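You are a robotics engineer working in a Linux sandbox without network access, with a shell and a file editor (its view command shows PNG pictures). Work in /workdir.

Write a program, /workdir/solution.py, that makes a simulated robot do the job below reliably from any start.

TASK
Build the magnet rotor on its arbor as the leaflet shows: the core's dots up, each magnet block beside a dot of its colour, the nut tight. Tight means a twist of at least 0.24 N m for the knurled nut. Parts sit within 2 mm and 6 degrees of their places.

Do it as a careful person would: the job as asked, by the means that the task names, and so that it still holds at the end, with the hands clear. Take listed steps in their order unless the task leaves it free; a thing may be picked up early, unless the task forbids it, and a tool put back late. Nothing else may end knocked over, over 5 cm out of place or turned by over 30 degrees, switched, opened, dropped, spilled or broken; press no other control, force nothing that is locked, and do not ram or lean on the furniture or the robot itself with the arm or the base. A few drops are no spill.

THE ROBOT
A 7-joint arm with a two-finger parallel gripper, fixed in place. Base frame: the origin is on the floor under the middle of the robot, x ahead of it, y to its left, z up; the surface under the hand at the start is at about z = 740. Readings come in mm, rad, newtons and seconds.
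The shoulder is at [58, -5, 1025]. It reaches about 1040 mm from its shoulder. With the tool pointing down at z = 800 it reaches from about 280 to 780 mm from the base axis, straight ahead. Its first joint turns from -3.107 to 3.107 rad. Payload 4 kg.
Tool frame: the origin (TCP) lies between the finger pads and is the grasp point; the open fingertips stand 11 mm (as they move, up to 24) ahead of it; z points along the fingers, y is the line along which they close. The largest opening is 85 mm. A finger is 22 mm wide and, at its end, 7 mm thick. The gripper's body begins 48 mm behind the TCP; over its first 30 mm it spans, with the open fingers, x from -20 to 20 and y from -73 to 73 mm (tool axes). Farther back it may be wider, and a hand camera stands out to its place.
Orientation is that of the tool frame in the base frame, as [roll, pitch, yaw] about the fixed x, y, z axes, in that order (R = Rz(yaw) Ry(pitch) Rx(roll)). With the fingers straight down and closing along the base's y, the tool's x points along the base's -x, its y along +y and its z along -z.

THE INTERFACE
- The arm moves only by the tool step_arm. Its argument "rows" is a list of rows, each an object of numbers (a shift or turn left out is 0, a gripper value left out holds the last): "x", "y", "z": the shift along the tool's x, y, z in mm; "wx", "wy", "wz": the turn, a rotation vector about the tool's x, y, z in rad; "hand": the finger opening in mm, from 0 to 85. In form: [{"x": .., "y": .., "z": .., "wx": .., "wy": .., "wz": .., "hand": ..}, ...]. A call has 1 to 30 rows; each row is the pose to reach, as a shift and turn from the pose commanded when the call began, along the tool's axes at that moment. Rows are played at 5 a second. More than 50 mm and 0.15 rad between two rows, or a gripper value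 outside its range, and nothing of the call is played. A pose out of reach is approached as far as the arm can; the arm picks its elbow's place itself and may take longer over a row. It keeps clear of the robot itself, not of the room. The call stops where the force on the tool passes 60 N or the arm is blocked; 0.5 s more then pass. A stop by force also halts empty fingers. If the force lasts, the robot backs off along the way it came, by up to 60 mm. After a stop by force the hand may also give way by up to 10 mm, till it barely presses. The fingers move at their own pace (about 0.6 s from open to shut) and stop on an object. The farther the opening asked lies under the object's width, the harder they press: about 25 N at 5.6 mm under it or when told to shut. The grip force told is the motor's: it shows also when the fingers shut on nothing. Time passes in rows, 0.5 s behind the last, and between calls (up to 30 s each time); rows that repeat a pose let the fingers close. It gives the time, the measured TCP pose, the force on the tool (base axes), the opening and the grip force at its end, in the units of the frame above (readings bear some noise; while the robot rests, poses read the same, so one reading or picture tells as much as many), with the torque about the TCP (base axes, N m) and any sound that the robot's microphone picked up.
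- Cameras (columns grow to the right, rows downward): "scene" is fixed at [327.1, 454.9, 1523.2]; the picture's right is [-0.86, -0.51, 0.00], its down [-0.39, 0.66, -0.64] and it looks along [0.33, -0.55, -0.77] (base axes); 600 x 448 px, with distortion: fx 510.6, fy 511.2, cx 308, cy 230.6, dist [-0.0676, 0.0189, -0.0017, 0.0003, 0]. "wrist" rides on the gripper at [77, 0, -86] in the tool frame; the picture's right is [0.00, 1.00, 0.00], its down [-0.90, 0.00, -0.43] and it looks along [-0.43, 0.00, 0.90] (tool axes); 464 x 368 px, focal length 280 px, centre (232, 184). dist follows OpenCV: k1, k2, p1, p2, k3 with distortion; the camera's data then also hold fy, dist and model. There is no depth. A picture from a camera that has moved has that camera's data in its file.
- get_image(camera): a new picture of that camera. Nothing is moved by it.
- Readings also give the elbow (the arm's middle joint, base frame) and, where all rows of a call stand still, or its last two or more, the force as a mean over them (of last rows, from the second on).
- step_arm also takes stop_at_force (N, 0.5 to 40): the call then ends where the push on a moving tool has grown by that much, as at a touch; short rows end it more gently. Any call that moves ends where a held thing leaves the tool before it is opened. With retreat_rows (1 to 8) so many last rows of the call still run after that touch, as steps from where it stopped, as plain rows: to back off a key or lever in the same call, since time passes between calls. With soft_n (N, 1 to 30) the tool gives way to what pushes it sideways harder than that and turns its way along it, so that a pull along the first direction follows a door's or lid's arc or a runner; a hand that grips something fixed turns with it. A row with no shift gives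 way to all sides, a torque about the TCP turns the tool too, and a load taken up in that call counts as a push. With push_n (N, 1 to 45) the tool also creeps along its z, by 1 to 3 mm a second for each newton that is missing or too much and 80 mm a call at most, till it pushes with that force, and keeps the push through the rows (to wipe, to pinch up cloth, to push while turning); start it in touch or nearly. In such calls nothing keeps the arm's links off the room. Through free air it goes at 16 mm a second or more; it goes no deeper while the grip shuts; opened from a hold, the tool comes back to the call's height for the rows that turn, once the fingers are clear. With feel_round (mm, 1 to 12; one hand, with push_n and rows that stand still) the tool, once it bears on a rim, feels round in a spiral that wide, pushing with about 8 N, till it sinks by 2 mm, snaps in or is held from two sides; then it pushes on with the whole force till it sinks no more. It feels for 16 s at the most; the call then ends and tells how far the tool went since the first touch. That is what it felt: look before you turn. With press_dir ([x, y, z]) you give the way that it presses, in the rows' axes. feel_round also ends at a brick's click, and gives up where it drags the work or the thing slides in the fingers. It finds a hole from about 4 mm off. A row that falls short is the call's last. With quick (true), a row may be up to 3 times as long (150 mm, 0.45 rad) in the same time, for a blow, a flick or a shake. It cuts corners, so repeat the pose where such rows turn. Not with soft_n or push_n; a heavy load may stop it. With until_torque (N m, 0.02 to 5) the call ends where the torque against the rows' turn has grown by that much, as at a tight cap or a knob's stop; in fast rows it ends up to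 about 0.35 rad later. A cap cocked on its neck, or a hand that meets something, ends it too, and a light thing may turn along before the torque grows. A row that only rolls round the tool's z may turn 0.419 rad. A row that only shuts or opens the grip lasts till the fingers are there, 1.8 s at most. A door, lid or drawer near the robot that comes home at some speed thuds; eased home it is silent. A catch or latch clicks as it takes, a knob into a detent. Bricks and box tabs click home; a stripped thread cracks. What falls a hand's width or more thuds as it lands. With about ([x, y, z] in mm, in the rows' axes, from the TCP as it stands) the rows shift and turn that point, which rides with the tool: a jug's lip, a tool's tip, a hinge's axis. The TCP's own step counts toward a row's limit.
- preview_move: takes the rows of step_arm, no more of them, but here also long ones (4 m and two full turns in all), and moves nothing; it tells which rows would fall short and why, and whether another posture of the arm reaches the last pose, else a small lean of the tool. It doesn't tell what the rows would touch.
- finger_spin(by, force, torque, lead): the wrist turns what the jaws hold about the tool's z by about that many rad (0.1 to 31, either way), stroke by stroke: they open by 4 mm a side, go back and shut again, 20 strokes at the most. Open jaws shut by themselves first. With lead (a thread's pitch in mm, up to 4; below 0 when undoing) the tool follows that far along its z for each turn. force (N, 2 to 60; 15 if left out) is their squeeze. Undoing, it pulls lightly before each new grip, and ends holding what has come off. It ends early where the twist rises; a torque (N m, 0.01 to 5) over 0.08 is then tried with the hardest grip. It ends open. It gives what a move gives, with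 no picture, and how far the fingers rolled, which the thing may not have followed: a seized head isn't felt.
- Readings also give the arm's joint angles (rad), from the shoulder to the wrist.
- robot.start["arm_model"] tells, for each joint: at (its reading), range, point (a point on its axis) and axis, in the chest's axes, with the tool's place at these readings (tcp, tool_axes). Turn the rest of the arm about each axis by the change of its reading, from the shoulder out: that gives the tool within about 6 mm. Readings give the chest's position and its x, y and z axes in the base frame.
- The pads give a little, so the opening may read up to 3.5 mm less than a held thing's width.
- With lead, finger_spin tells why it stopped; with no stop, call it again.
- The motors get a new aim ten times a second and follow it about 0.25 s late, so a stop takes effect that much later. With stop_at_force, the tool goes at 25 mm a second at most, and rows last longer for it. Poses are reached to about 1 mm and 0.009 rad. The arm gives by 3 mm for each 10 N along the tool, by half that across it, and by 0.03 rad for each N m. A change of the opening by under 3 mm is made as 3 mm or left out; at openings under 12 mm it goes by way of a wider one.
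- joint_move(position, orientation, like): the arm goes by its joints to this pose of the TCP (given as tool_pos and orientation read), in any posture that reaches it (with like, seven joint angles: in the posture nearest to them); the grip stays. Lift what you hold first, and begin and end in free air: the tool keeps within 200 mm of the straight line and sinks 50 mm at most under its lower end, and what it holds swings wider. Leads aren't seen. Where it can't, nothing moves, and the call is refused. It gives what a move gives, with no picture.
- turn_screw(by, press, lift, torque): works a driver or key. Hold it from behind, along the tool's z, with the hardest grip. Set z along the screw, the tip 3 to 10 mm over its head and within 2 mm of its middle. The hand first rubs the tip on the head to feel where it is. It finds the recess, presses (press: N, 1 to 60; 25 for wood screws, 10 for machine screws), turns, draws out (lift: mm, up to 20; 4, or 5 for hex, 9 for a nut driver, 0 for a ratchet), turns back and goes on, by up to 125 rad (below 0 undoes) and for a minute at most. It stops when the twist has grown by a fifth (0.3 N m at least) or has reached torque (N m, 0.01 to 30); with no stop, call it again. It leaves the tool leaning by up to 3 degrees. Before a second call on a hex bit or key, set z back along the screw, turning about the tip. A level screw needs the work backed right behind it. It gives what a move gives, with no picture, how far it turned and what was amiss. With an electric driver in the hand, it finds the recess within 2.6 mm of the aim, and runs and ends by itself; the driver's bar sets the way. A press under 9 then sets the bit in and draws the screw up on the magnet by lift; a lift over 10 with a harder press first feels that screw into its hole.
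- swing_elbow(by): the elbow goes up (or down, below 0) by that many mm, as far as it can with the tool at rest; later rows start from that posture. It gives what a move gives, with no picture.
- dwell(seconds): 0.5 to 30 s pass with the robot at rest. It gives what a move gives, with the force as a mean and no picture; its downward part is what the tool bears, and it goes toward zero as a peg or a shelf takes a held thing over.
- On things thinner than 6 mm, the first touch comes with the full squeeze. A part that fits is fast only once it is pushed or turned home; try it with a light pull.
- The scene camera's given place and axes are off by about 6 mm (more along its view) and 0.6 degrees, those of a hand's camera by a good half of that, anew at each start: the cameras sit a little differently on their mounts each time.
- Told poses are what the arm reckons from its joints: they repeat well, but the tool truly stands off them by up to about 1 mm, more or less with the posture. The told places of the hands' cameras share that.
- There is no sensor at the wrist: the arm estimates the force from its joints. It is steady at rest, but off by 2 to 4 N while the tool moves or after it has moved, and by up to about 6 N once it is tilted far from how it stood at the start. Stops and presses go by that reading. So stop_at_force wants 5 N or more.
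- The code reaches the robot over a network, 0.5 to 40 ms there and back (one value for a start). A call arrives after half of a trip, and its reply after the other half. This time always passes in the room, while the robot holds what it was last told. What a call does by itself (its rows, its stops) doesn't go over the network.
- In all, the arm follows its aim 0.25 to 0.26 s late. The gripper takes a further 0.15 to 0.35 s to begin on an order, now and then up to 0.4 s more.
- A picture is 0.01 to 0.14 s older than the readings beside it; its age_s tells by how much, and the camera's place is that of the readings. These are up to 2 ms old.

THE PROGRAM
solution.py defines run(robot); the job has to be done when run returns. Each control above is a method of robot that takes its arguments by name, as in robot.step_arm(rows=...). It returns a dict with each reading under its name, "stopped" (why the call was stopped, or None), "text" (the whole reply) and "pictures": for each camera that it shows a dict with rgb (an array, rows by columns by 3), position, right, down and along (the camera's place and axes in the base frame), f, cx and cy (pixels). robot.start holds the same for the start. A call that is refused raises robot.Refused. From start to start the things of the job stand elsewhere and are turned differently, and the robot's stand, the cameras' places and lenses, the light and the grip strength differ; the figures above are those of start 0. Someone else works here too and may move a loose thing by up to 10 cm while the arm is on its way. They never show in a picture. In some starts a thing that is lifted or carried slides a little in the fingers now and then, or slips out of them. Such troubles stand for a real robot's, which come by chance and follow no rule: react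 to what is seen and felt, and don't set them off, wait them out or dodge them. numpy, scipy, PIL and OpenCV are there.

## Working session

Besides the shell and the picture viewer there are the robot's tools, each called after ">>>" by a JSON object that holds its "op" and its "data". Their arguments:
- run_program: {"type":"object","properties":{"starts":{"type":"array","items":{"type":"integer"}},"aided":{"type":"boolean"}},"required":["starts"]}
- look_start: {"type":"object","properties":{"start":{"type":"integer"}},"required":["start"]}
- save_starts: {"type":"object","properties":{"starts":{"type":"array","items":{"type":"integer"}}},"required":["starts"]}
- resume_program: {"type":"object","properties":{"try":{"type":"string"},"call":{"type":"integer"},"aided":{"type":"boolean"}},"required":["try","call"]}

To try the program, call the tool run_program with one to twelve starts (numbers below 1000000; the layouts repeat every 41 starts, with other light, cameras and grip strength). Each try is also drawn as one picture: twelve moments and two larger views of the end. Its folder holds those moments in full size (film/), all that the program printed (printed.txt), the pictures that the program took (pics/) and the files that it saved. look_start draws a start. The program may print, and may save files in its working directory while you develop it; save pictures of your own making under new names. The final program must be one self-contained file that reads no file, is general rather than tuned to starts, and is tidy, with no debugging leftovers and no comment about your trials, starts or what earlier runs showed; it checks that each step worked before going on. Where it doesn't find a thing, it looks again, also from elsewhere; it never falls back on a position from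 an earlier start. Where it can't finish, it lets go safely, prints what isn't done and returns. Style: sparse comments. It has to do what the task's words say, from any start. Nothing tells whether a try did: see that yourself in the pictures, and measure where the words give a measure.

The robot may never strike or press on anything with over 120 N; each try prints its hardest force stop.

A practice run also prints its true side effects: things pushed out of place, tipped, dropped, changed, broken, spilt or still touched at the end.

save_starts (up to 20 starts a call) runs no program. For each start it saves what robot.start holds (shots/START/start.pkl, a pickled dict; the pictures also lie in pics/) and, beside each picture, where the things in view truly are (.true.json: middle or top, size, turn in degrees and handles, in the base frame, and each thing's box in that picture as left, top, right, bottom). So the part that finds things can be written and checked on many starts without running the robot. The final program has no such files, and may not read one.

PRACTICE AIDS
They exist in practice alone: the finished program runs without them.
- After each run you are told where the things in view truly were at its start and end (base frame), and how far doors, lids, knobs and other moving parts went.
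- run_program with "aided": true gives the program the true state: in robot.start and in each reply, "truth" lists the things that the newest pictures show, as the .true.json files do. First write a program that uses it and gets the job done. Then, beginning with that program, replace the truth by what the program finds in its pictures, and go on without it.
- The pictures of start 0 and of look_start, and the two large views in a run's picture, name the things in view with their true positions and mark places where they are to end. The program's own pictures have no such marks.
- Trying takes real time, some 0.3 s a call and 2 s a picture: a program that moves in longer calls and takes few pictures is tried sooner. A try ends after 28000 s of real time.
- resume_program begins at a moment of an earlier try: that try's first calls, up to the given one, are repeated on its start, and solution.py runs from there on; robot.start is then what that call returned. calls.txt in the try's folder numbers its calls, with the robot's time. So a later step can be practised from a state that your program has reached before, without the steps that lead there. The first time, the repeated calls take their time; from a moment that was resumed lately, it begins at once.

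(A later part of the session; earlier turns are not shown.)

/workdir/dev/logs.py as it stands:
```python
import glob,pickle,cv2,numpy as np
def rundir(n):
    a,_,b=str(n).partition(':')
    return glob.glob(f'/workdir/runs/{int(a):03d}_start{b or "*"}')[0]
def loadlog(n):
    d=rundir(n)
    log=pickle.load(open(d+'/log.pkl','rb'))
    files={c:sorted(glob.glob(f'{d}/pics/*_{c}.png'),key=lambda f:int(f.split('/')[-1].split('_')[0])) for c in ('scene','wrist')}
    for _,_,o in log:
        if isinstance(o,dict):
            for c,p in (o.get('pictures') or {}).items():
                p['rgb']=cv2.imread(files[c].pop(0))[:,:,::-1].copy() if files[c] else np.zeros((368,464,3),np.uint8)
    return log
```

```bash
cd /workdir; ls runs | tail -15; sed -n '175,260p' runs/023_start2060/trace.txt | cut -c1-220; wc -l src/*
```

```text
022_start1004
022_start1010
022_start1011
023_start2050
023_start2051
023_start2052
023_start2053
023_start2054
023_start2055
023_start2056
023_start2057
023_start2058
023_start2059
023_start2060
023_start2061
   #209 306s sink  -> True
   #210 329s spin 6 0.29 -> False
   #212 391s spin 25 0.29 -> False
   #214 454s spin 25 0.29 -> False
   #216 finger_spin STOP the twist at the wrist rose to the torque asked for [640.2, 99.1, 852.9] 47.7
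   #216 496s spin 25 0.29 -> True
   #218 521s spin 4 0.45 -> False
   #220 finger_spin STOP the twist at the wrist rose to the torque asked for [640.0, 99.3, 853.5] 48.5
   #220 544s spin 3 0.25 -> True
   #223 546s measure_on_shaft  -> <[640.1  99.6 832. ] y180.0 t0.2>
   #223 546s is_in nut 92.00 -> True
The rotor is built and its nut is tight.
cpu 12 calls 225 pics 60
  152 src/a_geometry.py
  355 src/b_vision.py
  303 src/c_search.py
   51 src/d_eye.py
   77 src/e_arm.py
  105 src/f_reach.py
  327 src/g_bench.py
  151 src/h_grasps.py
  525 src/i_job.py
 2046 total
```

```bash
cd /workdir; cat src/i_job.py
```

```text
# ---------------------------------------------------------------- the job

STEPS = ([('ring', SHOULDER + 4), ('core', CORE_TOP - 15)] + [('red', CORE_TOP - 15)] * 4
         + [('blue', CORE_TOP - 15)] * 4 + [('ring', CORE_TOP + 4), ('nut', CORE_TOP + 14)])


class Job:
    def __init__(self, robot):
        self.start, self.arm, self.eye, self.bench = robot.start, Arm(robot), Eye(), Bench(robot.start)
        self.steps, self.scene_shift, self.doubted = list(STEPS), np.zeros(3), []
        self.held = self.grip = self.width = self.goals = self.seat = None
        self.nut_on_stud = False

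    # -- moving and looking

    def load(self):
        return apply(self.grip, np.r_[hull_of(self.held), hull_of(self.held) * [0.4, 0.4, 1]]) if self.held else ()

    def check_hold(self):
        if self.held and abs(self.arm.gap - self.width) > 3.5:
            kind, self.held = self.held, None
            self.bench.lose(kind, apply(self.arm.tool, self.grip[:3, 3]))
            raise Trouble(f'the {NAMES[kind]} left the fingers')

    def go(self, make_frames, hand=None):
        for _ in range(2):
            arrived = self.arm.play(make_frames(), hand)
            self.check_hold()
            if arrived:
                return
            if self.arm.stopped:
                break
        raise Stuck(f'the arm did not get there ({self.arm.stopped or "out of reach"})')

    def move(self, target, stride=30):
        self.go(lambda: straight(self.arm.aim, target, stride))

    def travel(self, target, hand=None):
        arm = self.arm
        self.go(lambda: self.bench.route(arm.aim, target, arm.roll, max(arm.gap, hand or 0), self.load()), hand)

    def rise(self, height):
        """Draws the hand straight up till its fingertips and load are this far above the table."""
        points = np.r_[np.reshape(self.load(), (-1, 3)), corners((-11, 11), [0], [fingertip(self.arm.gap)])]
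        lack = self.bench.table + height - apply(self.arm.aim, points)[:, 2].min()
        if lack > 2:
            self.move(self.bench.reach.leant(shifted(self.arm.aim, Z * lack)), 10)

    def look(self):
        picture = self.arm.call('get_image', camera='wrist')['pictures']['wrist']
        view = self.eye.view(picture, self.arm.tool, self.arm.gap)
        return view.without([apply(view.tool, self.load())]) if self.held else view

    def look_at(self, point, distance, yaw=None, hand=85):
        yaw = yaw_of(self.arm.aim) if yaw is None else yaw
        self.travel(self.bench.lookout(point, distance, hand or self.arm.gap, yaw), hand)
        return self.look()

    def scene(self):
        view = View(self.arm.call('get_image', camera='scene')['pictures']['scene'])
        view.pose = shifted(view.pose, self.scene_shift)
        return view

    # -- finding the arbor and the parts

    def stand_ready(self, bearing):
        """Brings the arm, high above the table, into its elbow-up posture with the wrist unwound."""
        level = self.bench.table + 390
        self.move(self.bench.reach.leant(shifted(self.arm.aim, Z * max(level - self.arm.aim[2, 3], 2))))
        place = [*(self.bench.reach.shoulder + 430 * spokes(bearing))[:2], level]
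        self.arm.work('joint_move', position=[float(v) for v in place], orientation=[np.pi, 0.0, bearing],
                      like=[bearing, 0.4, 0.0, 1.2, 0.0, 1.5, 0.0])

    def overviews(self, first):
        yield first
        for bearing in 0.0, -0.7, 0.7, -1.4, 1.4:
            self.stand_ready(bearing)
            yield self.scene()
            yield self.look()

    def find_arbor(self):
        """Gives the rough pose of the arbor's plate as the hand's camera sees it."""
        bench, scene = self.bench, View(self.start['pictures']['scene'])
        for view in self.overviews(scene):
            for spot in spot_plates(view, bench.table)[:3]:
                leaflet, score = spot_leaflet(scene, spot.pose[:3, 3])
                bench.leaflet = leaflet if score > 0.6 else None
                with suppress(Trouble):
                    self.stand_ready(bench.reach.bearing(spot.pose[:3, 3]))
                    found = spot_plates(self.look_at(spot.pose[:3, 3], 230), bench.table)
                    if found and found[0].score > 0.6:
                        if view.tool is None and apart(found[0].pose, spot.pose) < 50:
                            self.scene_shift = found[0].pose[:3, 3] - spot.pose[:3, 3]
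                        return found[0].pose
        raise Trouble('the arbor was not found')

    def measure_arbor(self):
        """Measures the arbor, and with it the camera's place on the hand; gives the views taken."""
        bench, eye, views = self.bench, self.eye, []
        for extra in 0, 25, 50:
            centre, ahead = bench.plate[:3, 3], bench.reach.bearing(bench.plate[:3, 3])
            views = [self.look_at(centre + aside * spokes(ahead + turn + np.pi / 2), distance + extra, ahead + turn)
                     for turn, distance, aside in ((-2.1, 220, 0), (-0.9, 150, 30), (0.6, 150, -30), (2.1, 220, 0))]
            mount, plate, shares = calibrate(views, self.arm.gap, bench.plate)
            if np.median(shares) > 0.6:
                eye.mount = mount
                for view in views:
                    view.pose = view.tool @ mount
                bench.plate = upright(plate[:3, 3], key_direction(views, plate))
                return views
        raise Trouble('the arbor could not be measured')

    def survey(self):
        bench, arm, eye = self.bench, self.arm, self.eye
        eye.mount = rough_mount(eye.view(self.start['pictures']['wrist'], arm.tool, arm.gap), arm.gap)
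        bench.plate = self.find_arbor()
        if bench.leaflet is not None:
            bench.leaflet = shifted(bench.leaflet, self.scene_shift)
        views = self.measure_arbor()
        if bench.leaflet is not None:
            guess = upright([*bench.leaflet[:2, 3], bench.table], yaw_of(bench.leaflet))
            bench.leaflet = fit_all(views, guess, leaflet_outline, [12, 12, 0, 0, 0, 0.04], (16, 10, 6, 3, 2))[0]
        for view in views:
            bench.note(view)
        bench.note_scene(self.scene())
        blocks = [hint.point for hint in bench.hints if hint.kind in COLOURS]
        for turn in 0, 1.2, -1.2:
            if blocks and len(bench.pockets) < 8:
                centre = np.r_[np.median(blocks, 0)[:2], bench.table]
                view = self.look_at(centre, 120 + 20 * abs(turn), bench.reach.bearing(centre) + turn)
                bench.note_tray(view)
                bench.note(view)
        for kind in RADIUS:
            self.search(kind)

    def lacks(self, kind):
        return len(self.bench.parts(kind)) < sum(step[0] == kind for step in self.steps)

    def inspect(self, kind, point):
        """Looks at a place from four sides for a part that may lie in any way."""
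        ahead = self.bench.reach.bearing(point)
        turns = np.array([-2, -0.7, 0.7, 2]) * (1 if self.arm.roll < 0 else -1)
        views = [self.look_at(point, 110 if kind in COLOURS else 135, ahead + turn) for turn in turns]
        frame = self.bench.locate(views, kind, point)
        if frame is not None:
            self.bench.add(Thing(kind, frame))
            return
        for view in views:
            self.bench.note(view)

    def follow_hints(self, kind):
        bench = self.bench
        for _ in range(6):
            hint = bench.take_hint(kind) if self.lacks(kind) else None
            if hint is None:
                return
            with suppress(Trouble):
                if hint.doubt == ROUGH:
                    bench.note(self.look_at(hint.point, 190))
                    bench.suspect(kind, hint.point, UNSEEN)
                else:
                    self.inspect(kind, hint.point)

    def search(self, kind):
        """Looks, ever more widely, till all loose parts of this kind are known."""
        bench = self.bench
        self.follow_hints(kind)
        if self.lacks(kind):
            bench.note_scene(self.scene())
            self.follow_hints(kind)
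        if self.lacks(kind):
            with suppress(Trouble):
                self.inspect(kind, bench.plate[:3, 3])
        for point in bench.plate[:3, 3] + np.r_[170 * spokes(around(5)), 360 * spokes(around(9))]:
            if self.lacks(kind) and bench.in_range(point):
                with suppress(Trouble):
                    bench.note(self.look_at(point, 230, bench.reach.bearing(point)))
                self.follow_hints(kind)

    # -- picking up and laying down

    def choose(self, kind):
        """The plan for the next part to take; one that has gone astray comes first."""
        bench = self.bench
        self.search(kind)
        things = sorted(bench.parts(kind), key=lambda thing: (
            bench.pocket_of(thing.pose) is not None, bench.on_table(thing), apart(thing.pose, bench.plate)))
        for thing in things:
            plan = plan_grasp(bench, thing, self.goals)
            if plan:
                return plan
        for thing in things:
            bench.forget(thing, FINE)
        raise Missing(f'the fingers cannot get at the {NAMES[kind]}' if things else f'no {NAMES[kind]} was found')

    def is_unmoved(self, thing, frame):
        """Takes a new measurement of a thing; one that was twice missed here and found again is trusted."""
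        if frame is None:
            misses = sum(norm((thing.pose - place)[:3, 3]) < 10 for place in self.doubted)
            if misses < 2:
                self.doubted.append(thing.pose)
                self.bench.forget(thing, FINE if misses else ROUGH)
            return misses >= 2
        step, thing.pose = offset(thing.pose, frame), frame
        return norm(step[:3]) < 4 and norm(step[3:]) < 0.2

    def take(self, plan):
        """Carries out a plan; False, with the hand empty, if the part is not as it was seen."""
        bench, arm, thing, way = self.bench, self.arm, plan.thing, plan.way
        kind, grip, opening = thing.kind, inv(plan.grasp) @ thing.pose, opening_for(thing.kind, plan.width)
        back = max(30, bench.table + TRAVEL_HEIGHT + 27 - plan.grasp[2, 3]) if stands(thing.pose) else 36
        self.travel(bench.reach.leant(shifted(plan.grasp, way * back)), opening)
        if not self.is_unmoved(thing, bench.remeasure(self.look(), thing)):
            return False
        grasp = thing.pose @ inv(grip)
        near = shifted(grasp, way * (32 if kind == 'core' else 24))
        self.move(near)
        if arm.feel(grasp, 5, 9) > (1.5 if plan.stage == DIRECT else 3):
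            bench.forget(thing, FINE)
        elif self.is_unmoved(thing, bench.confirm(self.look(), thing)):
            arm.set_hand(0)
            if abs(arm.gap - plan.width) < 4:
                bench.things.remove(thing)
                self.held, self.grip, self.width = kind, inv(arm.tool) @ thing.pose, arm.gap
                self.grip[1, 3] = 0
                if kind in COLOURS:
                    self.grip[:3, :3] = grip[:3, :3]
                self.move(shifted(arm.aim, Z * 4 + way * (12 if way[2] > 0.6 else 36)), 5)
                if apart(arm.aim, bench.plate) < 35 and thing.pose[2, 3] > bench.table + SHOULDER:
                    self.rise(STUD_TOP + 8)
                return True
            arm.set_hand(opening)
            bench.forget(thing, FINE)
        self.move(shifted(near, way * 10), 10)
        return False

    def release(self, opening):
        self.arm.set_hand(opening)
        self.held = None

    def lay_down(self):
        """Puts the held part on a free place from which it can be taken better."""
        bench, arm, kind = self.bench, self.arm, self.held
        frame = plan_rest(bench, kind, self.grip, self.width, arm.tool[:3, 3], self.goals)
        tool = frame @ inv(self.grip)
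        self.travel(shifted(tool, Z * 16))
        for _ in range(2):
            height = arm.feel(shifted(tool, -Z * 24), 1.5, 6) - 24
            self.check_hold()
            if height < 5:
                break
        if height < -23:
            raise Trouble(f'the {NAMES[kind]} did not meet the table')
        self.release(opening_for(kind, self.width))
        bench.add(Thing(kind, frame))
        self.rise(max(TRAVEL_HEIGHT, 2 * (frame[2, 3] - bench.table) + 8))

    def fetch(self, kind):
        for _ in range(9):
            plan = self.choose(kind)
            if self.take(plan):
                if plan.stage == DIRECT:
                    return
                self.lay_down()
        raise Trouble(f'the {NAMES[kind]} cannot be brought to the arbor')

    def let_go(self):
        """Leaves the hand empty and above the things."""
        if not self.held and self.arm.squeeze > 3:
            self.arm.set_hand(self.arm.gap + 14)
        near_arbor = self.bench.plate is not None and apart(self.arm.tool, self.bench.plate) < 70
        self.rise(STUD_TOP + 12 if near_arbor else TRAVEL_HEIGHT)
        if self.held:
            self.lay_down()

    # -- putting the parts in

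    def best_goal(self):
        tools, gap = self.goals @ inv(self.grip), opening_for(self.held, self.width)
        cost = self.bench.strain_along(tools, np.outer((0, 40), Z), gap, self.bench.solids(arbor=False))
        return self.goals[cost.argmin()]

    def measure_grip(self, view):
        """The held part's pose in the hand; a small change is as likely an error of the picture."""
        seen = measure_held(view, self.held, self.grip)
        if seen is None:
            return self.grip
        step = offset(self.grip, seen)
        return nudged(self.grip, step / 2) if self.held in COLOURS and norm(step[:3]) < 0.8 else seen

    def take_aim(self):
        """Measures the held part and, as the arm errs differently in each posture, the arbor anew."""
        bench, view = self.bench, self.look()
        self.grip = self.measure_grip(view)
        view = view.without([apply(bench.plate, cylinder(32, PLATE_TOP, STUD_TOP))])
        plate, share = fit(view, bench.plate, plate_outline, [2, 2, 0, 0, 0, 0], (3, 2, 1.5, 1.5))
        correction = pose(0.7 * (plate - bench.plate)[:3, 3] * (share > 0.6))
        bench.plate, self.goals = correction @ bench.plate, correction @ self.goals

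    def sink(self, target, stride, force, slack, feel_round=True):
        """Lowers the held part, feeling round for the way in if need be; True if it gets this near to target."""
        left = self.arm.feel(target, stride, force)
        self.check_hold()
        if left > slack and feel_round:
            self.arm.work('step_arm', rows=[{}] * 3, push_n=9, feel_round=3)
            self.check_hold()
            left = self.arm.tool[2, 3] - target[2, 3]
        return left < slack

    def slide_on(self):
        """Lowers the held ring or core over the shaft and its key."""
        kind = self.held
        over = self.bench.table + STUD_TOP + HEIGHT[kind] / 2 - self.goals[0][2, 3]
        self.travel(shifted(self.goals[0] @ inv(self.grip), Z * (over + 12)))
        for attempt, twist in enumerate((0, 0.035, -0.035, 0, 0.07, -0.07)):
            self.take_aim()
            seat = self.goals[0] @ upright((0, 0, 0), twist) @ inv(self.grip)
            if steepness(seat) > 0.25:
                break
            self.move(shifted(seat, Z * (over + 4)))
            if self.sink(shifted(seat, -Z * 4), 3, 11, 6.2, feel_round=attempt == 3):
                self.release(opening_for(kind, self.width))
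                self.seat = self.goals[0]
                return
            self.rise(STUD_TOP + 12)
        raise Trouble(f'the {NAMES[kind]} does not go over the key')

    def measure_core(self, view):
        """Follows the core, which has a little play on its key."""
        bench = self.bench
        view = view.without([apply(bench.plate, cylinder(7.5, CORE_TOP, STUD_TOP))], 1)
        core, share = fit(view, bench.core, lambda eye: core_face(eye, bench.filled),
                          [0.5, 0.5, 0.05, 0, 0, 0.03], (3, 2, 1.5, 1.5))
        if share > 0.5:
            bench.core = nudged(bench.core, offset(bench.core, core) * [0.35, 0.35, 0, 0, 0, 1])

    def insert_block(self):
        kind, arm, bench, goal = self.held, self.arm, self.bench, self.best_goal()
        within = inv(bench.core) @ goal
        entry = shifted(goal @ inv(self.grip), Z * HEIGHT[kind])
        over = shifted(entry, Z * 38 - 6 * entry[:3, 0] - (goal - bench.core)[:3, 3])
        for _ in range(3):
            self.travel(over)
            view = self.look()
            grip = self.measure_grip(view)
            self.measure_core(view)
            goal = bench.core @ within
            entry = goal @ inv(self.grip)
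            entry = shifted(entry, apply(goal, BLOCK[2] * Z) - apply(entry @ grip, -BLOCK[2] * Z))
            self.go(lambda: straight(arm.aim, shifted(entry, Z * 26), 15)
                    + straight(shifted(entry, Z * 26), shifted(entry, Z * 4), 6))
            if self.sink(shifted(entry, -Z * 17), 2, 9, 10):
                self.release(self.width + 8)
                self.seat = goal
                return
            self.rise(STUD_TOP + 8)
        raise Trouble(f'the {NAMES[kind]} does not go into its slot')

    def press_block(self, level):
        """Pushes the block that was put in last down to the core's face with the shut fingertips."""
        top = apply(self.seat, Z * (BLOCK[2] + fingertip(0)))
        yaws = yaw_of(self.seat) + around(2)
        tool = tool_pose(top, yaws[np.abs(wrap(yaws - self.bench.reach.bearing(top))).argmin()])
        self.travel(shifted(tool, Z * (level + 25)), 0)
        self.arm.feel(shifted(tool, -Z * 3), 2, 14)
        self.rise(STUD_TOP + 12)
        self.arm.set_hand(30)

    def spin(self, angle, torque):
        """Turns the nut between the fingers; True if it bore the torque, or at least a tight nut's."""
        self.arm.work('finger_spin', by=angle, force=25, torque=torque, lead=float(np.sign(angle) * NUT_PITCH))
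        if self.arm.gap < WIDTH['nut'] - 8:
            self.bench.lose('nut', self.arm.tool[:3, 3])
            raise Trouble('the fingers lost the nut')
        slipped = re.search(r'at about (\d+\.\d+) N m', self.arm.stopped or '')
        return float(slipped[1]) >= TIGHT if slipped else 'torque' in (self.arm.stopped or '')

    def start_nut(self):
        goal = self.best_goal()
        over = self.bench.table + STUD_TOP + HEIGHT['nut'] / 2 - goal[2, 3]
        self.travel(shifted(goal @ inv(self.grip), Z * (over + 14)))
        for slack in 8.5, 8.5, 10.5:
            self.take_aim()
            seat = tool_pose((0, 0, 0), yaw_of(self.arm.aim))
            seat = shifted(seat, self.goals[0][:3, 3] - apply(seat, self.grip[:3, 3]))
            self.move(shifted(seat, Z * (over + 4)))
            if self.sink(seat, 1.5, 7, slack):
                self.held, self.nut_on_stud = None, True
                self.spin(6, SEATING_TORQUE)
                return
            self.rise(STUD_TOP + 14)
        raise Trouble('the nut does not go onto the stud')

    def turn_nut(self, angle, torque):
        """Sets the open fingers round the nut on the stud, clear of the end ring, and spins it."""
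        arm, opening = self.arm, opening_for('nut', WIDTH['nut'])
        place = self.bench.on_arbor(CORE_TOP + HEIGHT['ring'] + 4.5 + fingertip(WIDTH['nut']))[:3, 3]
        if arm.tool[2, 3] > place[2] + 20:
            self.travel(tool_pose(place + Z * 25, self.bench.reach.bearing(place)), opening)
        elif arm.gap < opening - 5:
            arm.set_hand(opening)
        self.move(tool_pose(place, yaw_of(arm.aim)), 6)
        return self.spin(angle, torque)

    def tighten_nut(self):
        if self.seat is not None:  # The nut got tight above its seat.
            self.seat = None
            self.turn_nut(-10, 2 * FULL_TORQUE)
        for torque in [SEATING_TORQUE] * 4 + [TIGHT] * 3:
            # A weak grip slips short of the full torque; the nut then has to bear a tight nut's once more.
            if self.turn_nut(25, torque) and (self.turn_nut(4, FULL_TORQUE) or self.turn_nut(3, TIGHT)):
                self.seat = self.goals[0]
                return
        raise Trouble('the nut does not get tight')

    # -- checking

    def look_at_rotor(self, turn):
        self.rise(STUD_TOP + 12)
        yaw = yaw_of(self.arm.aim) - turn * np.sign(self.arm.roll)
        view = self.look_at(self.bench.on_arbor(CORE_TOP)[:3, 3] - 12 * spokes(yaw), 85, yaw, None)
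        return view.without([apply(self.bench.plate, cylinder(7, CORE_TOP + 20, STUD_TOP))], 1)

    def block_is_in(self, view, kind):
        bench = self.bench
        self.measure_core(view)
        for slot in bench.open_slots(kind):
            level = block_level(view, bench.core, slot)
            if level is not None and level < 1.8:
                bench.filled.add(slot)
                return True
            if level is not None and self.seat is not None and apart(self.seat, slot_pose(bench.core, slot)) < 5:
                self.press_block(level)
                self.seat = None
        return False

    def part_is_in(self, view, kind, height, second_look):
        bench = self.bench
        frame = measure_on_shaft(view, kind, bench.plate, height)
        if frame is None and second_look:
            frame = self.seat
        if kind == 'nut':
            self.nut_on_stud = frame is not None
        if frame is None:
            return False
        error = abs(frame[2, 3] - bench.table - height)
        if error > 5 or (kind == 'nut' and (error > 3 or self.seat is None)):
            if second_look and kind != 'nut':
                bench.add(Thing(kind, frame))
            return False
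        bench.built = height + HEIGHT[kind] / 2
        if kind == 'core':
            bench.core = upright(self.goals[0][:3, 3], yaw_of(frame))
        return True

    def is_in(self, kind, height):
        """Looks, from two sides if need be, whether the rotor has got this part."""
        for second_look in False, True:
            view = self.look_at_rotor(1.0 * second_look)
            if self.block_is_in(view, kind) if kind in COLOURS else self.part_is_in(view, kind, height, second_look):
                return True
        return False

    # -- the steps

    def put_in(self, kind, height):
        bench = self.bench
        if not self.nut_on_stud:
            self.seat = None
            if kind in COLOURS:
                self.goals = np.array([slot_pose(bench.core, slot) @ upright((0, 0, 0), turn)
                                       for slot in bench.open_slots(kind) for turn in around(2)])
            else:
                self.goals = poses_near(bench.on_arbor(height), yaws=around(12 if kind == 'nut' else 1))
            self.fetch(kind)
            {'ring': self.slide_on, 'core': self.slide_on, 'nut': self.start_nut}.get(kind, self.insert_block)()
        if kind == 'nut':
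            self.tighten_nut()

    def build(self, kind, height):
        troubles, to_check = [], False
        while len(troubles) < 16 and sum(isinstance(trouble, Missing) for trouble in troubles) < 2:
            try:
                self.let_go()
                if to_check:
                    if self.is_in(kind, height):
                        return
                    to_check = False
                    raise Trouble(f'the {NAMES[kind]} does not sit in its place')
                try:
                    self.put_in(kind, height)
                finally:
                    # A part that got away over the arbor may have dropped into its place.
                    to_check = apart(self.arm.tool, self.bench.plate) < 80 and not self.held
            except Trouble as trouble:
                troubles.append(trouble)
                if isinstance(trouble, Stuck) and not self.held and self.arm.squeeze < 3:
                    with suppress(Trouble):
                        self.stand_ready(self.bench.reach.bearing(self.bench.plate[:3, 3]))
        raise troubles[-1]

    def withdraw(self):
        with suppress(Trouble):
            self.let_go()
        with suppress(Trouble):
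            if self.held:
                self.arm.feel(shifted(self.arm.aim, Z * (self.bench.table - self.arm.aim[2, 3])), 3, 6)
                self.release(self.width + 12)
            self.rise(STUD_TOP + 100)


def run(robot):
    job = Job(robot)
    try:
        job.survey()
        while job.steps:
            job.build(*job.steps[0])
            job.steps.pop(0)
        print('The rotor is built and its nut is tight.')
    except Trouble as trouble:
        print(f'Stopped: {trouble}. Not done: {", ".join(NAMES[kind] for kind, _ in job.steps)}.')
    finally:
        job.withdraw()
```

```bash
cd /workdir; grep -n -A28 'SLIP \[609' runs/023_start2060/trace.txt | cut -c1-220; grep -n -B12 'SLIP \[609' runs/023_start2060/trace.txt | cut -c1-220; ls runs/023_start2060/pics | tail -14; cat dev/meta.py; cat dev/pics.py
```

```text
216_wrist.json
216_wrist.png
219_wrist.json
219_wrist.png
222_wrist.json
222_wrist.png
231_wrist.json
231_wrist.png
234_wrist.json
234_wrist.png
238_wrist.json
238_wrist.png
260_wrist.json
260_wrist.png
from lib import *
from logs import *
import os
def views_of(run, mount=None):
    """index -> View for all wrist pictures of a run"""
    log=loadlog(run); eye=Eye(); out={}; last=None
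    f=rundir(run)+'/meta.pkl'
    if mount is None and os.path.exists(f): mount=pickle.load(open(f,'rb'))[0]
    if mount is not None: eye.mount=mount
    for i,(n,k,o) in enumerate(log):
        if isinstance(o,str): continue
        if n!='get_image' and 'tool_pos' in o: last=o
        p=(o.get('pictures') or {}).get('wrist')
        if p is not None:
            tool=pose(last['tool_pos'],Rotation.from_euler('xyz',last['orientation']).as_matrix())
            v=eye.view(p,tool,last['finger_gap']); v.gap=last['finger_gap']; v.force=last['grip_force']; v.truth=o.get('truth') or []; out[i]=v
    return out,log
def meta(run): return pickle.load(open(rundir(run)+'/meta.pkl','rb'))
if __name__=='__main__':
    import re
    for d in sorted(glob.glob('/workdir/runs/01[34]_*')):
        run=d.split('/')[-1].replace('_start',':')
        V,log=views_of(run,MOUNT); m=rough_mount(V[0],V[0].gap)
        V,log=views_of(run,m); ks=sorted(V)[2:6]
        txt=open(d+'/printed.txt').read(); c=[float(x) for x in re.search(r'calibrate.*?> <\[(.*?)\]',txt).group(1).split()]
        yaw=float(re.search(r'key_direction  -> (\S+)',txt).group(1))
        mount,plate,sh=calibrate([V[k] for k in ks],V[ks[0]].gap,upright(c,yaw))
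        pickle.dump((mount,upright(plate[:3,3],yaw_of(plate))),open(d+'/meta.pkl','wb')); print(run,mount[:3,3],pp(plate),np.round(sh,2))
# usage: pics.py run scale cols idx...   (call numbers of get_image; 'a-b' ranges)
import sys,glob,pickle,cv2,numpy as np
from logs import loadlog
log=loadlog(sys.argv[1])
sc,cols=float(sys.argv[2]),int(sys.argv[3]); ims=[]
for a in sys.argv[4:]:
    lo,hi=(map(int,a.split('-')) if '-' in a else (int(a),int(a)))
    for i in range(lo,min(hi+1,len(log))):
        o=log[i][2]
        if isinstance(o,dict) and o.get('pictures'):
            for c,p in o['pictures'].items():
                im=p['rgb'][:,:,::-1]; im=cv2.resize(np.ascontiguousarray(im),(int(464*sc),int(368*sc)),interpolation=cv2.INTER_AREA if sc<1 else cv2.INTER_CUBIC)
                cv2.putText(im,f'#{i}',(3,14),0,0.5,(0,255,255),1); ims.append(im)
h,w=ims[0].shape[:2]; W=np.zeros(((len(ims)+cols-1)//cols*h,cols*w,3),np.uint8)
for k,i in enumerate(ims): W[(k//cols)*h:(k//cols)*h+h,(k%cols)*w:(k%cols)*w+w]=i
cv2.imwrite('/workdir/pics/a.png',W)
```

```bash
cd /workdir; cat src/a_geometry.py src/b_vision.py
```

```text
"""Builds the magnet rotor: end ring, core, red blocks, blue blocks, end ring, nut."""
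import copy
import itertools
import re
from collections import namedtuple
from contextlib import suppress

import cv2
import numpy as np
from numpy.linalg import inv, norm
from scipy.ndimage import gaussian_filter1d, maximum_filter1d
from scipy.spatial import ConvexHull
from scipy.spatial.transform import Rotation

# Lengths are in mm. A part's frame lies in its middle, z along its axis, x toward its keyway.
TABLE_GUESS = 740.0
RADIUS = {'ring': 28.0, 'core': 29.0, 'nut': 15.4}
BORE = {'ring': 7.65, 'core': 7.95, 'nut': 6.6}
WIDTH = {'ring': 55.0, 'core': 58.0, 'nut': 31.0, 'red': 14.0, 'blue': 14.0}
HEIGHT = {'ring': 8.0, 'core': 30.0, 'nut': 12.0, 'red': 30.0, 'blue': 30.0}
NAMES = {'ring': 'end ring', 'core': 'core', 'nut': 'nut', 'red': 'red block', 'blue': 'blue block'}
BLOCK = np.array([2.5, 7.0, 15.0])
COLOURS = ('red', 'blue')
SLOT_RADIUS, DOT_RADIUS = 22.2, 15.4
SLOT_ANGLES = np.pi / 8 + np.pi / 4 * np.arange(8)
# Heights on the arbor, above the table.
PLATE_TOP, SHOULDER, KEY_TOP, STUD_TOP = 10.0, 40.0, 82.0, 100.0
CORE_TOP = SHOULDER + HEIGHT['ring'] + HEIGHT['core']
TRAY_FLOOR, TRAY_TOP = 4.0, 12.0
# The leaflet faces its own +x; its origin is the middle of its front edge.
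LEAFLET = np.array([[x, y, z] for x, z in ((0, 0), (-143, 265), (-193, 0)) for y in (-210, 210)], float)
NUT_PITCH = 1.0
# Twists in N m: just over what the task demands, what the nut is run down with, and what is tried for.
TIGHT, SEATING_TORQUE, FULL_TORQUE = 0.25, 0.29, 0.45

X, Y, Z = np.eye(3)


class Trouble(Exception):
    """A step did not work."""


class Stuck(Trouble):
    """The arm did not get where it was sent."""


class Missing(Trouble):
    """No part of a kind was found that the fingers can take."""


def rotation(vector):
    return cv2.Rodrigues(np.asarray(vector, float))[0]


def rotation_vector(matrix):
    return Rotation.from_matrix(matrix[:3, :3]).as_rotvec()


def pose(position=(0, 0, 0), turn=(0, 0, 0)):
    result = np.eye(4)
    result[:3, :3] = turn if np.ndim(turn) == 2 else rotation(turn)
    result[:3, 3] = position
    return result


def upright(position, yaw=0.0):
    return pose(position, Z * yaw)


def shifted(frame, shift):
    return pose(frame[:3, 3] + shift, frame[:3, :3])


def nudged(frame, step, axes=np.eye(3)):
    """The frame shifted by step[:3] and turned about its origin by step[3:6], both along axes."""
    return pose(frame[:3, 3] + axes @ step[:3], rotation(axes @ step[3:6]) @ frame[:3, :3])


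def offset(start, end):
    """The step with which nudged() leads from start to end."""
    return np.r_[end[:3, 3] - start[:3, 3], rotation_vector(end @ inv(start))]


def apply(frame, points):
    return np.asarray(points, float) @ np.swapaxes(frame[..., :3, :3], -1, -2) + (
        frame[:3, 3] if frame.ndim == 2 else frame[..., None, :3, 3])


def heading(vector):
    return float(np.arctan2(vector[1], vector[0]))


def yaw_of(frame):
    return heading(frame[:3, 0])


def tilt_of(frame):
    return float(np.arccos(np.clip(frame[2, 2], -1, 1)))


def stands(frame):
    return tilt_of(frame) < 0.06


def apart(a, b):
    """The level distance between two frames."""
    return float(norm(a[:2, 3] - b[:2, 3]))


def wrap(angle):
    return (angle + np.pi) % (2 * np.pi) - np.pi


def unit(vectors):
    return vectors / np.maximum(norm(vectors, axis=-1, keepdims=True), 1e-9)


def spokes(angles):
    angles = np.asarray(angles, float)
    return np.stack([np.cos(angles), np.sin(angles), np.zeros_like(angles)], -1)


def around(count):
    return np.arange(count) * 2 * np.pi / count


def both_ways(limit, step):
    count = int(round(limit / step))
    return np.arange(-count, count + 1) * step


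def cylinder(radius, bottom, top):
    return np.concatenate([radius * spokes(around(16)) + Z * z for z in (bottom, top)])


def corners(*spans):
    return np.array(list(itertools.product(*spans)), float)


def hull_of(kind):
    if kind in COLOURS:
        return corners(*[(-h, h) for h in BLOCK])
    return cylinder(RADIUS[kind], -HEIGHT[kind] / 2, HEIGHT[kind] / 2)


def slot_colour(slot):
    return COLOURS[slot % 2]


def fingertip(gap):
    """How far the fingertips stand ahead of the TCP at this opening."""
    return float(np.interp(gap, [14, 30, 42, 55, 70, 85], [24.2, 23.4, 22.1, 19.9, 16.3, 10.8]))


# ---------------------------------------------------------------- pictures

GREY = np.array([1, 1, 1]) / 3
BRASS = np.array([1, 0.15, -0.95])
TINT = {'red': np.array([1, -0.5, -0.5]), 'blue': np.array([-0.8, -0.2, 1])}
ANY = np.zeros(3)


def sample(image, uv):
    flat = np.clip(uv, -1e4, 1e4).reshape(-1, 2).astype(np.float32)
    count = len(flat)
    flat = np.concatenate([flat, np.zeros((-count % 1024, 2), np.float32)]).reshape(-1, 1024, 2)
    values = cv2.remap(image, flat, None, cv2.INTER_LINEAR, borderMode=cv2.BORDER_REPLICATE)
    return values.reshape((-1,) + image.shape[2:])[:count].reshape(uv.shape[:-1] + image.shape[2:])


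class View:
    """A white-balanced pinhole picture with its camera's pose and a mask of what is covered."""

    def __init__(self, picture):
        rgb = np.asarray(picture['rgb'], np.float32)
        self.f, self.centre = picture['f'], np.array([picture['cx'], picture['cy']], float)
        if picture.get('dist') is not None:
            lens, ideal = [np.array([[self.f, 0, self.centre[0]], [0, fy, self.centre[1]], [0, 0, 1]])
                           for fy in (picture.get('fy', self.f), self.f)]
            maps = cv2.initUndistortRectifyMap(lens, np.asarray(picture['dist'], float), None, ideal,
                                               rgb.shape[1::-1], cv2.CV_32FC1)
            rgb = cv2.remap(rgb, *maps, cv2.INTER_LINEAR, borderMode=cv2.BORDER_REPLICATE)
        some = rgb[::4, ::4].reshape(-1, 3)
        plain = some[(some.min(1) > 60) & (some.max(1) < 250) & (np.ptp(some, axis=1) < 0.3 * some.max(1))]
        cast = np.median(plain / plain.mean(1, keepdims=True), 0) if len(plain) > 200 else np.ones(3)
        self.rgb = (rgb / cast).astype(np.float32)
        axes = np.column_stack([picture['right'], picture['down'], picture['along']])
        self.pose = pose(picture['position'], Rotation.from_matrix(axes).as_matrix())
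        self.open = np.zeros(rgb.shape[:2], np.float32)
        self.open[3:-3, 3:-3] = 1
        self.frame = self.open.copy()
        self.tool = None

    def pixels(self, points):
        """Where points given in the camera's frame appear."""
        return points[..., :2] / np.maximum(points[..., 2:], 1.0) * self.f + self.centre

    def project(self, points):
        return self.pixels(apply(inv(self.pose), points))

    def at_height(self, uv, z):
        ray = self.pose[:3, :3] @ np.append((uv - self.centre) / self.f, 1)
        return self.pose[:3, 3] + ray * (z - self.pose[2, 3]) / min(ray[2], -1e-3)

    def shape(self, points):
        """The mask of the convex body with these corners."""
        uv = np.clip(self.project(points), -5000, 5000).round().astype(np.int32)
        return cv2.fillConvexPoly(np.zeros(self.open.shape, np.uint8), cv2.convexHull(uv), 1)

    def without(self, bodies, margin=2):
        """This view with the convex bodies masked out."""
        view = copy.copy(self)
        for body in bodies:
            view.open = view.open * (1 - cv2.dilate(self.shape(body), np.ones((2 * margin + 1,) * 2, np.uint8)))
        return view

    def brightened(self):
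        """This view with its dark tones spread out."""
        view = copy.copy(self)
        view.rgb = 16 * np.sqrt(np.maximum(self.rgb, 0) + 4)
        return view

    def sees(self, points):
        return sample(self.open, self.project(points)) > 0.99

    def from_above(self, centre, half, step):
        """The picture as it falls on the level plane through centre: colours, mask and points."""
        span = np.arange(-half, half + step / 2, step)
        points = centre + np.stack([*np.meshgrid(span, span), np.zeros((len(span),) * 2)], -1)
        uv = self.project(points)
        return sample(self.rgb, uv), (sample(self.open, uv) > 0.99).astype(np.float32), points


# ---------------------------------------------------------------- outlines of the parts

# Points on edges, the edges' directions, the side on which a colour channel is higher, that channel.
Outline = namedtuple('Outline', 'points along rising channel')


def outline(points, along, rising, channel, keep=True):
    fields = [np.broadcast_to(np.asarray(field, float), np.shape(points))
              for field in (points, along, rising, channel)]
    keep = np.broadcast_to(keep, len(points))
    return Outline(*[field[keep] for field in fields])


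def joined(outlines):
    return Outline(*map(np.concatenate, zip(*outlines)))


def placed(frame, edge):
    turn = frame[:3, :3].T
    return Outline(apply(frame, edge.points), edge.along @ turn, edge.rising @ turn, edge.channel)


def circle(centre, radius, angles, outward, channel, keep=True):
    radial = spokes(angles)
    return outline(centre + radius * radial, np.cross(Z, radial), outward * radial, channel, keep)


def line(start, end, count, rising, channel):
    return outline(np.linspace(start, end, count), unit(np.subtract(end, start)), rising, channel)


def rectangle(half_x, half_y, counts, inset, outward, channel):
    sides = []
    for s in (1, -1):
        sides += [line([s * half_x, inset - half_y, 0], [s * half_x, half_y - inset, 0], counts[1],
                       outward * s * X, channel),
                  line([inset - half_x, s * half_y, 0], [half_x - inset, s * half_y, 0], counts[0],
                       outward * s * Y, channel)]
    return joined(sides)


def wall_shown(eye, radius, height, angles):
    """The apparent height of a cylinder's wall at these angles, as an angle; below 0 where it faces away."""
    sight = eye - radius * spokes(angles)
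    return height * np.sum(sight * spokes(angles), 1) / np.sum(sight ** 2, 1)


def keyway(top, channel):
    return joined([line([8.2, s * 2.1, top], [9.4, s * 2.1, top], 4, s * Y, channel) for s in (1, -1)]
                  + [line([10.1, -1.2, top], [10.1, 1.2, top], 4, X, channel)])


def plain_ring_outline(eye):
    angles, radius = around(48), RADIUS['ring']
    wall = wall_shown(eye, radius, 8, angles)
    return joined([circle(4 * Z, radius, angles, -1, BRASS, (wall < 0.002) | (wall > 0.008)),
                   circle(-4 * Z, radius, angles, -1, BRASS, wall > 0.008),
                   circle(4 * Z, BORE['ring'], np.linspace(0.5, 2 * np.pi - 0.5, 22), 1, BRASS)])


def ring_outline(eye):
    return joined([plain_ring_outline(eye), keyway(4, BRASS)])


def core_face(eye, filled=()):
    angles = around(40)
    parts = [circle(15 * Z, RADIUS['core'], angles, -1, GREY, wall_shown(eye, 29, 30, angles) > 0.02)]
    for slot, angle in enumerate(SLOT_ANGLES):
        parts.append(circle(15 * Z + DOT_RADIUS * spokes(angle), 2.5, around(8), -1, TINT[slot_colour(slot)]))
        if slot not in filled:
            parts.append(placed(upright(15 * Z + SLOT_RADIUS * spokes(angle), angle),
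                                rectangle(2.62, 7.12, (3, 6), 1.1, 1, GREY)))
    return joined(parts)


def core_outline(eye):
    return joined([core_face(eye), keyway(15, GREY),
                   circle(15 * Z, BORE['core'], np.linspace(0.5, 2 * np.pi - 0.5, 18), 1, GREY)])


def nut_outline(eye):
    angles, radius = around(40), RADIUS['nut']
    wall, bore = wall_shown(eye, radius, 12, angles), wall_shown(eye, BORE['nut'], 12, angles)
    return joined([circle(6 * Z, radius, angles, 1, GREY, wall < 0),
                   circle(-6 * Z, radius, angles, 1, GREY, wall > 0),
                   circle(6 * Z, radius - 0.3, angles, -1, GREY, wall > 0.02),
                   circle(6 * Z, BORE['nut'], angles[::2], 1, GREY, bore[::2] < 0),
                   circle(6 * Z, BORE['nut'], angles[::2], 1, ANY, bore[::2] > 0)])


def drum_outline(eye, kind):
    """A ring, core or nut from any side: its silhouette, and the rim and bore of the face that shows."""
    radius, half, angles = RADIUS[kind], HEIGHT[kind] / 2, around(28)
    channel = {'ring': BRASS, 'core': ANY, 'nut': -GREY}[kind]
    wall, parts = wall_shown(eye, radius, 1, angles) > 0, []
    for s in (1, -1):
        face = s * eye[2] > half
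        parts += [circle(s * half * Z, radius, angles, -1, channel, wall != face),
                  circle(s * half * Z, radius, angles, -1, ANY, wall & face),
                  circle(s * half * Z, BORE[kind], angles[::2], 1, ANY, s * unit(eye)[2] > 0.5)]
        if norm(eye[:2]) > 0.7 * norm(eye):
            side = spokes(heading(eye) + s * np.arccos(min(radius / norm(eye[:2]), 1)))
            parts.append(line(radius * side + (1 - half) * Z, radius * side + (half - 1) * Z, 6, -side, channel))
    return joined(parts)


def block_outline(eye, channel=ANY, lowest=-BLOCK[2]):
    """A block's silhouette and its near edges, as far as they lie above the height lowest."""
    rounding, parts = 1.25, []
    for axis in range(3):
        along, first, second = np.roll(np.eye(3), -axis, 0)
        for s, t in itertools.product((1, -1), repeat=2):
            faces = np.array([s * first, t * second])
            middle = faces.sum(0) * (BLOCK - rounding)
            shown = faces @ (eye - middle) > 0
            half = BLOCK[axis] - 1.5
            points = middle + np.linspace(-half, half, int(half) + 3)[:, None] * along
            outward = unit(np.cross(along, eye - middle))
            outward *= np.sign(outward @ faces.sum(0))
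            if shown.sum() == 1:
                parts.append(outline(points + rounding * outward, along, -outward, channel))
            elif shown.all() and (faces @ unit(eye - middle)).min() > 0.2:
                parts.append(outline(points + rounding * unit(faces.sum(0)), along, outward, ANY))
    edge = joined(parts)
    return outline(*edge, edge.points[:, 2] > lowest - 0.5)


def plate_outline(eye):
    """The arbor's base plate and its four washers; the origin is on the table."""
    parts = []
    for angle in around(4):
        side = upright((0, 0, 0), angle)
        seen_from = apply(inv(side), eye)
        if seen_from[0] < 52:
            parts.append(placed(side, line([54.75, -46, PLATE_TOP], [54.75, 46, PLATE_TOP], 14, X, GREY)))
        washer = np.array([45.85, 45.85, PLATE_TOP + 1.5])
        across = np.abs(spokes(around(20)) @ unit(seen_from - washer)) < 0.3
        parts.append(placed(side, circle(washer, 5.95, around(20), -1, GREY, across)))
    return joined(parts)


def pad_outline(gap):
    """The light strips on the sides of the wide open finger pads, in the tool's frame."""
    parts = []
    for s in (1, -1):
        inner, outer = s * (gap / 2 + 1.3), s * (gap / 2 + 6.6)
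        parts += [line([11, inner, -24], [11, inner, 5], 14, s * Y, GREY),
                  line([11, outer, -23], [11, outer, -4], 10, -s * Y, GREY),
                  line([11, inner + 1.2 * s, -26.3], [11, outer - 1.2 * s, -26.3], 6, Z, GREY),
                  line([11, inner + s, 7.5], [11, outer - s, 7.5], 6, Z, ANY)]
    return joined(parts)


def leaflet_outline(eye):
    a, b, c, d = LEAFLET[:4]
    return joined([line(p + 0.06 * (q - p), q + 0.06 * (p - q), 12, unit(inward), GREY)
                   for p, q, inward in ((a, b, c - a), (c, d, a - c), (a, c, Y), (b, d, -Y))])


def any_outline(kind):
    return lambda eye: drum_outline(eye, kind) if kind in RADIUS else block_outline(eye, TINT[kind])


PLAIN_OUTLINES = {'ring': plain_ring_outline, 'core': core_face, 'nut': nut_outline}
KEYED_OUTLINES = {'ring': ring_outline, 'core': core_outline, 'nut': nut_outline}


# ---------------------------------------------------------------- fitting outlines to pictures

def edge_pixels(view, frame, edge):
    """Pixels and rising normals of an outline; frame (one or many) is its pose in the camera's frame."""
    uv = view.pixels(apply(frame, edge.points))
    along = unit(view.pixels(apply(frame, edge.points + 0.2 * edge.along)) - uv)
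    normal = np.stack([along[..., 1], -along[..., 0]], -1)
    side = np.sum(normal * (view.pixels(apply(frame, edge.points + 0.2 * edge.rising)) - uv), -1, keepdims=True)
    return uv, np.where(side < 0, -normal, normal)


def rise(change, channel):
    return np.where(channel.any(-1), np.sum(change * channel, -1), norm(change, axis=-1) * 0.58)


def edge_scores(view, frames, edge, width=1.2, full=20.0, held=False):
    """For each pose, how well the picture shows the outline there, from -1 to 1."""
    uv, normal = edge_pixels(view, inv(view.pose) @ np.asarray(frames), edge)
    image = cv2.GaussianBlur(view.rgb, (0, 0), max(0.3, width / 2))
    step = rise(sample(image, uv + width * normal) - sample(image, uv - width * normal), edge.channel)
    seen = sample(view.frame if held else view.open, uv) > 0.99
    return np.sum(np.tanh(step / full) * seen, -1) / np.maximum(seen.sum(-1), 0.6 * len(edge.points))


def best_pose(view, frames, make_outline, **options):
    frames = np.asarray(frames)
    edge = make_outline(apply(inv(frames[len(frames) // 2]), view.pose[:3, 3]))
    scores = edge_scores(view, frames, edge, **options)
    return frames[scores.argmax()], scores.max()


def find_edges(view, frame, edge, reach, held):
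    """Searches across an outline for the picture's edges: their pixels, normals and weights."""
    uv, normal = edge_pixels(view, frame, edge)
    steps = np.arange(-reach - 1.5, reach + 1.6, 0.5)
    along = normal[:, None, ::-1] * [1, -1]
    track = uv[:, None] + steps[:, None] * normal[:, None]
    profile = sum(sample(view.rgb, track + side * along) for side in (-0.6, 0, 0.6)) / 3
    slope = rise(2 * gaussian_filter1d(profile, 1.1, axis=1, order=1), edge.channel[:, None])
    middle, before, after = slope[:, 1:-1], slope[:, :-2], slope[:, 2:]
    peaks = (middle >= before) & (middle > after) & (np.abs(steps[1:-1]) <= reach + 0.5)
    merit = np.where(peaks, middle, 0) * np.exp(-0.5 * (steps[1:-1] / reach) ** 2)
    row, k = np.arange(len(uv)), merit.argmax(1)
    a, b, c = before[row, k], middle[row, k], after[row, k]
    offset = steps[k + 1] + 0.25 * (a - c) / np.minimum(a - 2 * b + c, -1e-6)
    weight = np.clip((b - 1.5) / 8, 0, 1) * peaks[row, k]
    seen = sample(view.frame if held else view.open, uv) > 0.99
    return (uv + np.clip(offset, -reach - 1, reach + 1)[:, None] * normal)[seen], normal[seen], weight[seen], seen


def adjust(sightings, spread, reaches, start=None):
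    """Finds the numbers x, about 0 within spread, that lay the outlines best on the pictures.

    sightings(x) lists (view, pose in the camera's frame, outline maker, held). Returns x and,
    for each sighting, the share of its outline that the picture confirms.
    """
    spread = np.append(spread, 0.2)
    x = np.zeros(len(spread)) if start is None else np.append(start, 0)
    for reach in reaches:
        marks = []
        for view, frame, make_outline, held in sightings(x[:-1]):
            edge = make_outline(inv(frame)[:3, 3])
            uv, normal, weight, seen = find_edges(view, frame, edge, reach, held)
            marks.append((edge.points[seen], uv, normal, weight))

        def misses(values):
            # The last number is how far blur moves every edge toward its dark side.
            return np.concatenate([np.sum((view.pixels(apply(frame, points)) - uv) * normal, 1) - values[-1]
                                   for (view, frame, _, _), (points, uv, normal, _)
                                   in zip(sightings(values[:-1]), marks)])

        weights = np.concatenate([mark[3] for mark in marks])
        miss = misses(x)
        slopes = np.column_stack([(misses(x + step) - miss) * 100 for step in np.diag(spread / 100)])
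        change = np.zeros(len(x))
        for tolerance in np.array([1, 0.5, 0.3, 0.2, 0.2]) * reach:
            trust = weights / (1 + ((miss + slopes @ change) / tolerance) ** 2) / 0.4 ** 2
            change = np.linalg.solve(slopes.T @ (trust[:, None] * slopes) + np.eye(len(x)),
                                     -slopes.T @ (trust * miss) - x / spread)
        x = x + change * spread
    good = np.split((np.abs(misses(x)) < 0.7) & (weights > 0.1), np.cumsum([len(mark[3]) for mark in marks])[:-1])
    return x[:-1], [share.sum() / max(len(share), 16) for share in good]


def fit(view, frame, make_outline, spread, reaches=(4, 2.5, 1.5, 1.5), axes=np.eye(3), held=False, start=None):
    """Refines one pose; gives it and the confirmed share of its outline."""
    to_camera = inv(view.pose)
    if start is not None:
        start = np.r_[axes.T @ (start[:3, 3] - frame[:3, 3]), axes.T @ rotation_vector(start @ inv(frame))]
    step, shares = adjust(lambda x: [(view, to_camera @ nudged(frame, x, axes), make_outline, held)],
                          np.maximum(spread, 1e-4), reaches, start)
    return nudged(frame, step, axes), shares[0]


def fit_all(views, frame, make_outline, spread, reaches):
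    """Refines one pose by several views; gives it and the confirmed share of its outline in each."""
    step, shares = adjust(lambda x: [(view, inv(view.pose) @ nudged(frame, x), make_outline, False) for view in views],
                          np.maximum(spread, 1e-4), reaches)
    return nudged(frame, step), shares


def poses_near(frame, xs=(0,), ys=(0,), zs=(0,), yaws=(0,)):
    turned = np.array([nudged(frame, np.r_[0, 0, 0, 0, 0, yaw]) for yaw in yaws])
    shifts = corners(xs, ys, zs)
    frames = np.repeat(turned[None], len(shifts), 0)
    frames[..., :3, 3] += shifts[:, None]
    return frames.reshape(-1, 4, 4)
```

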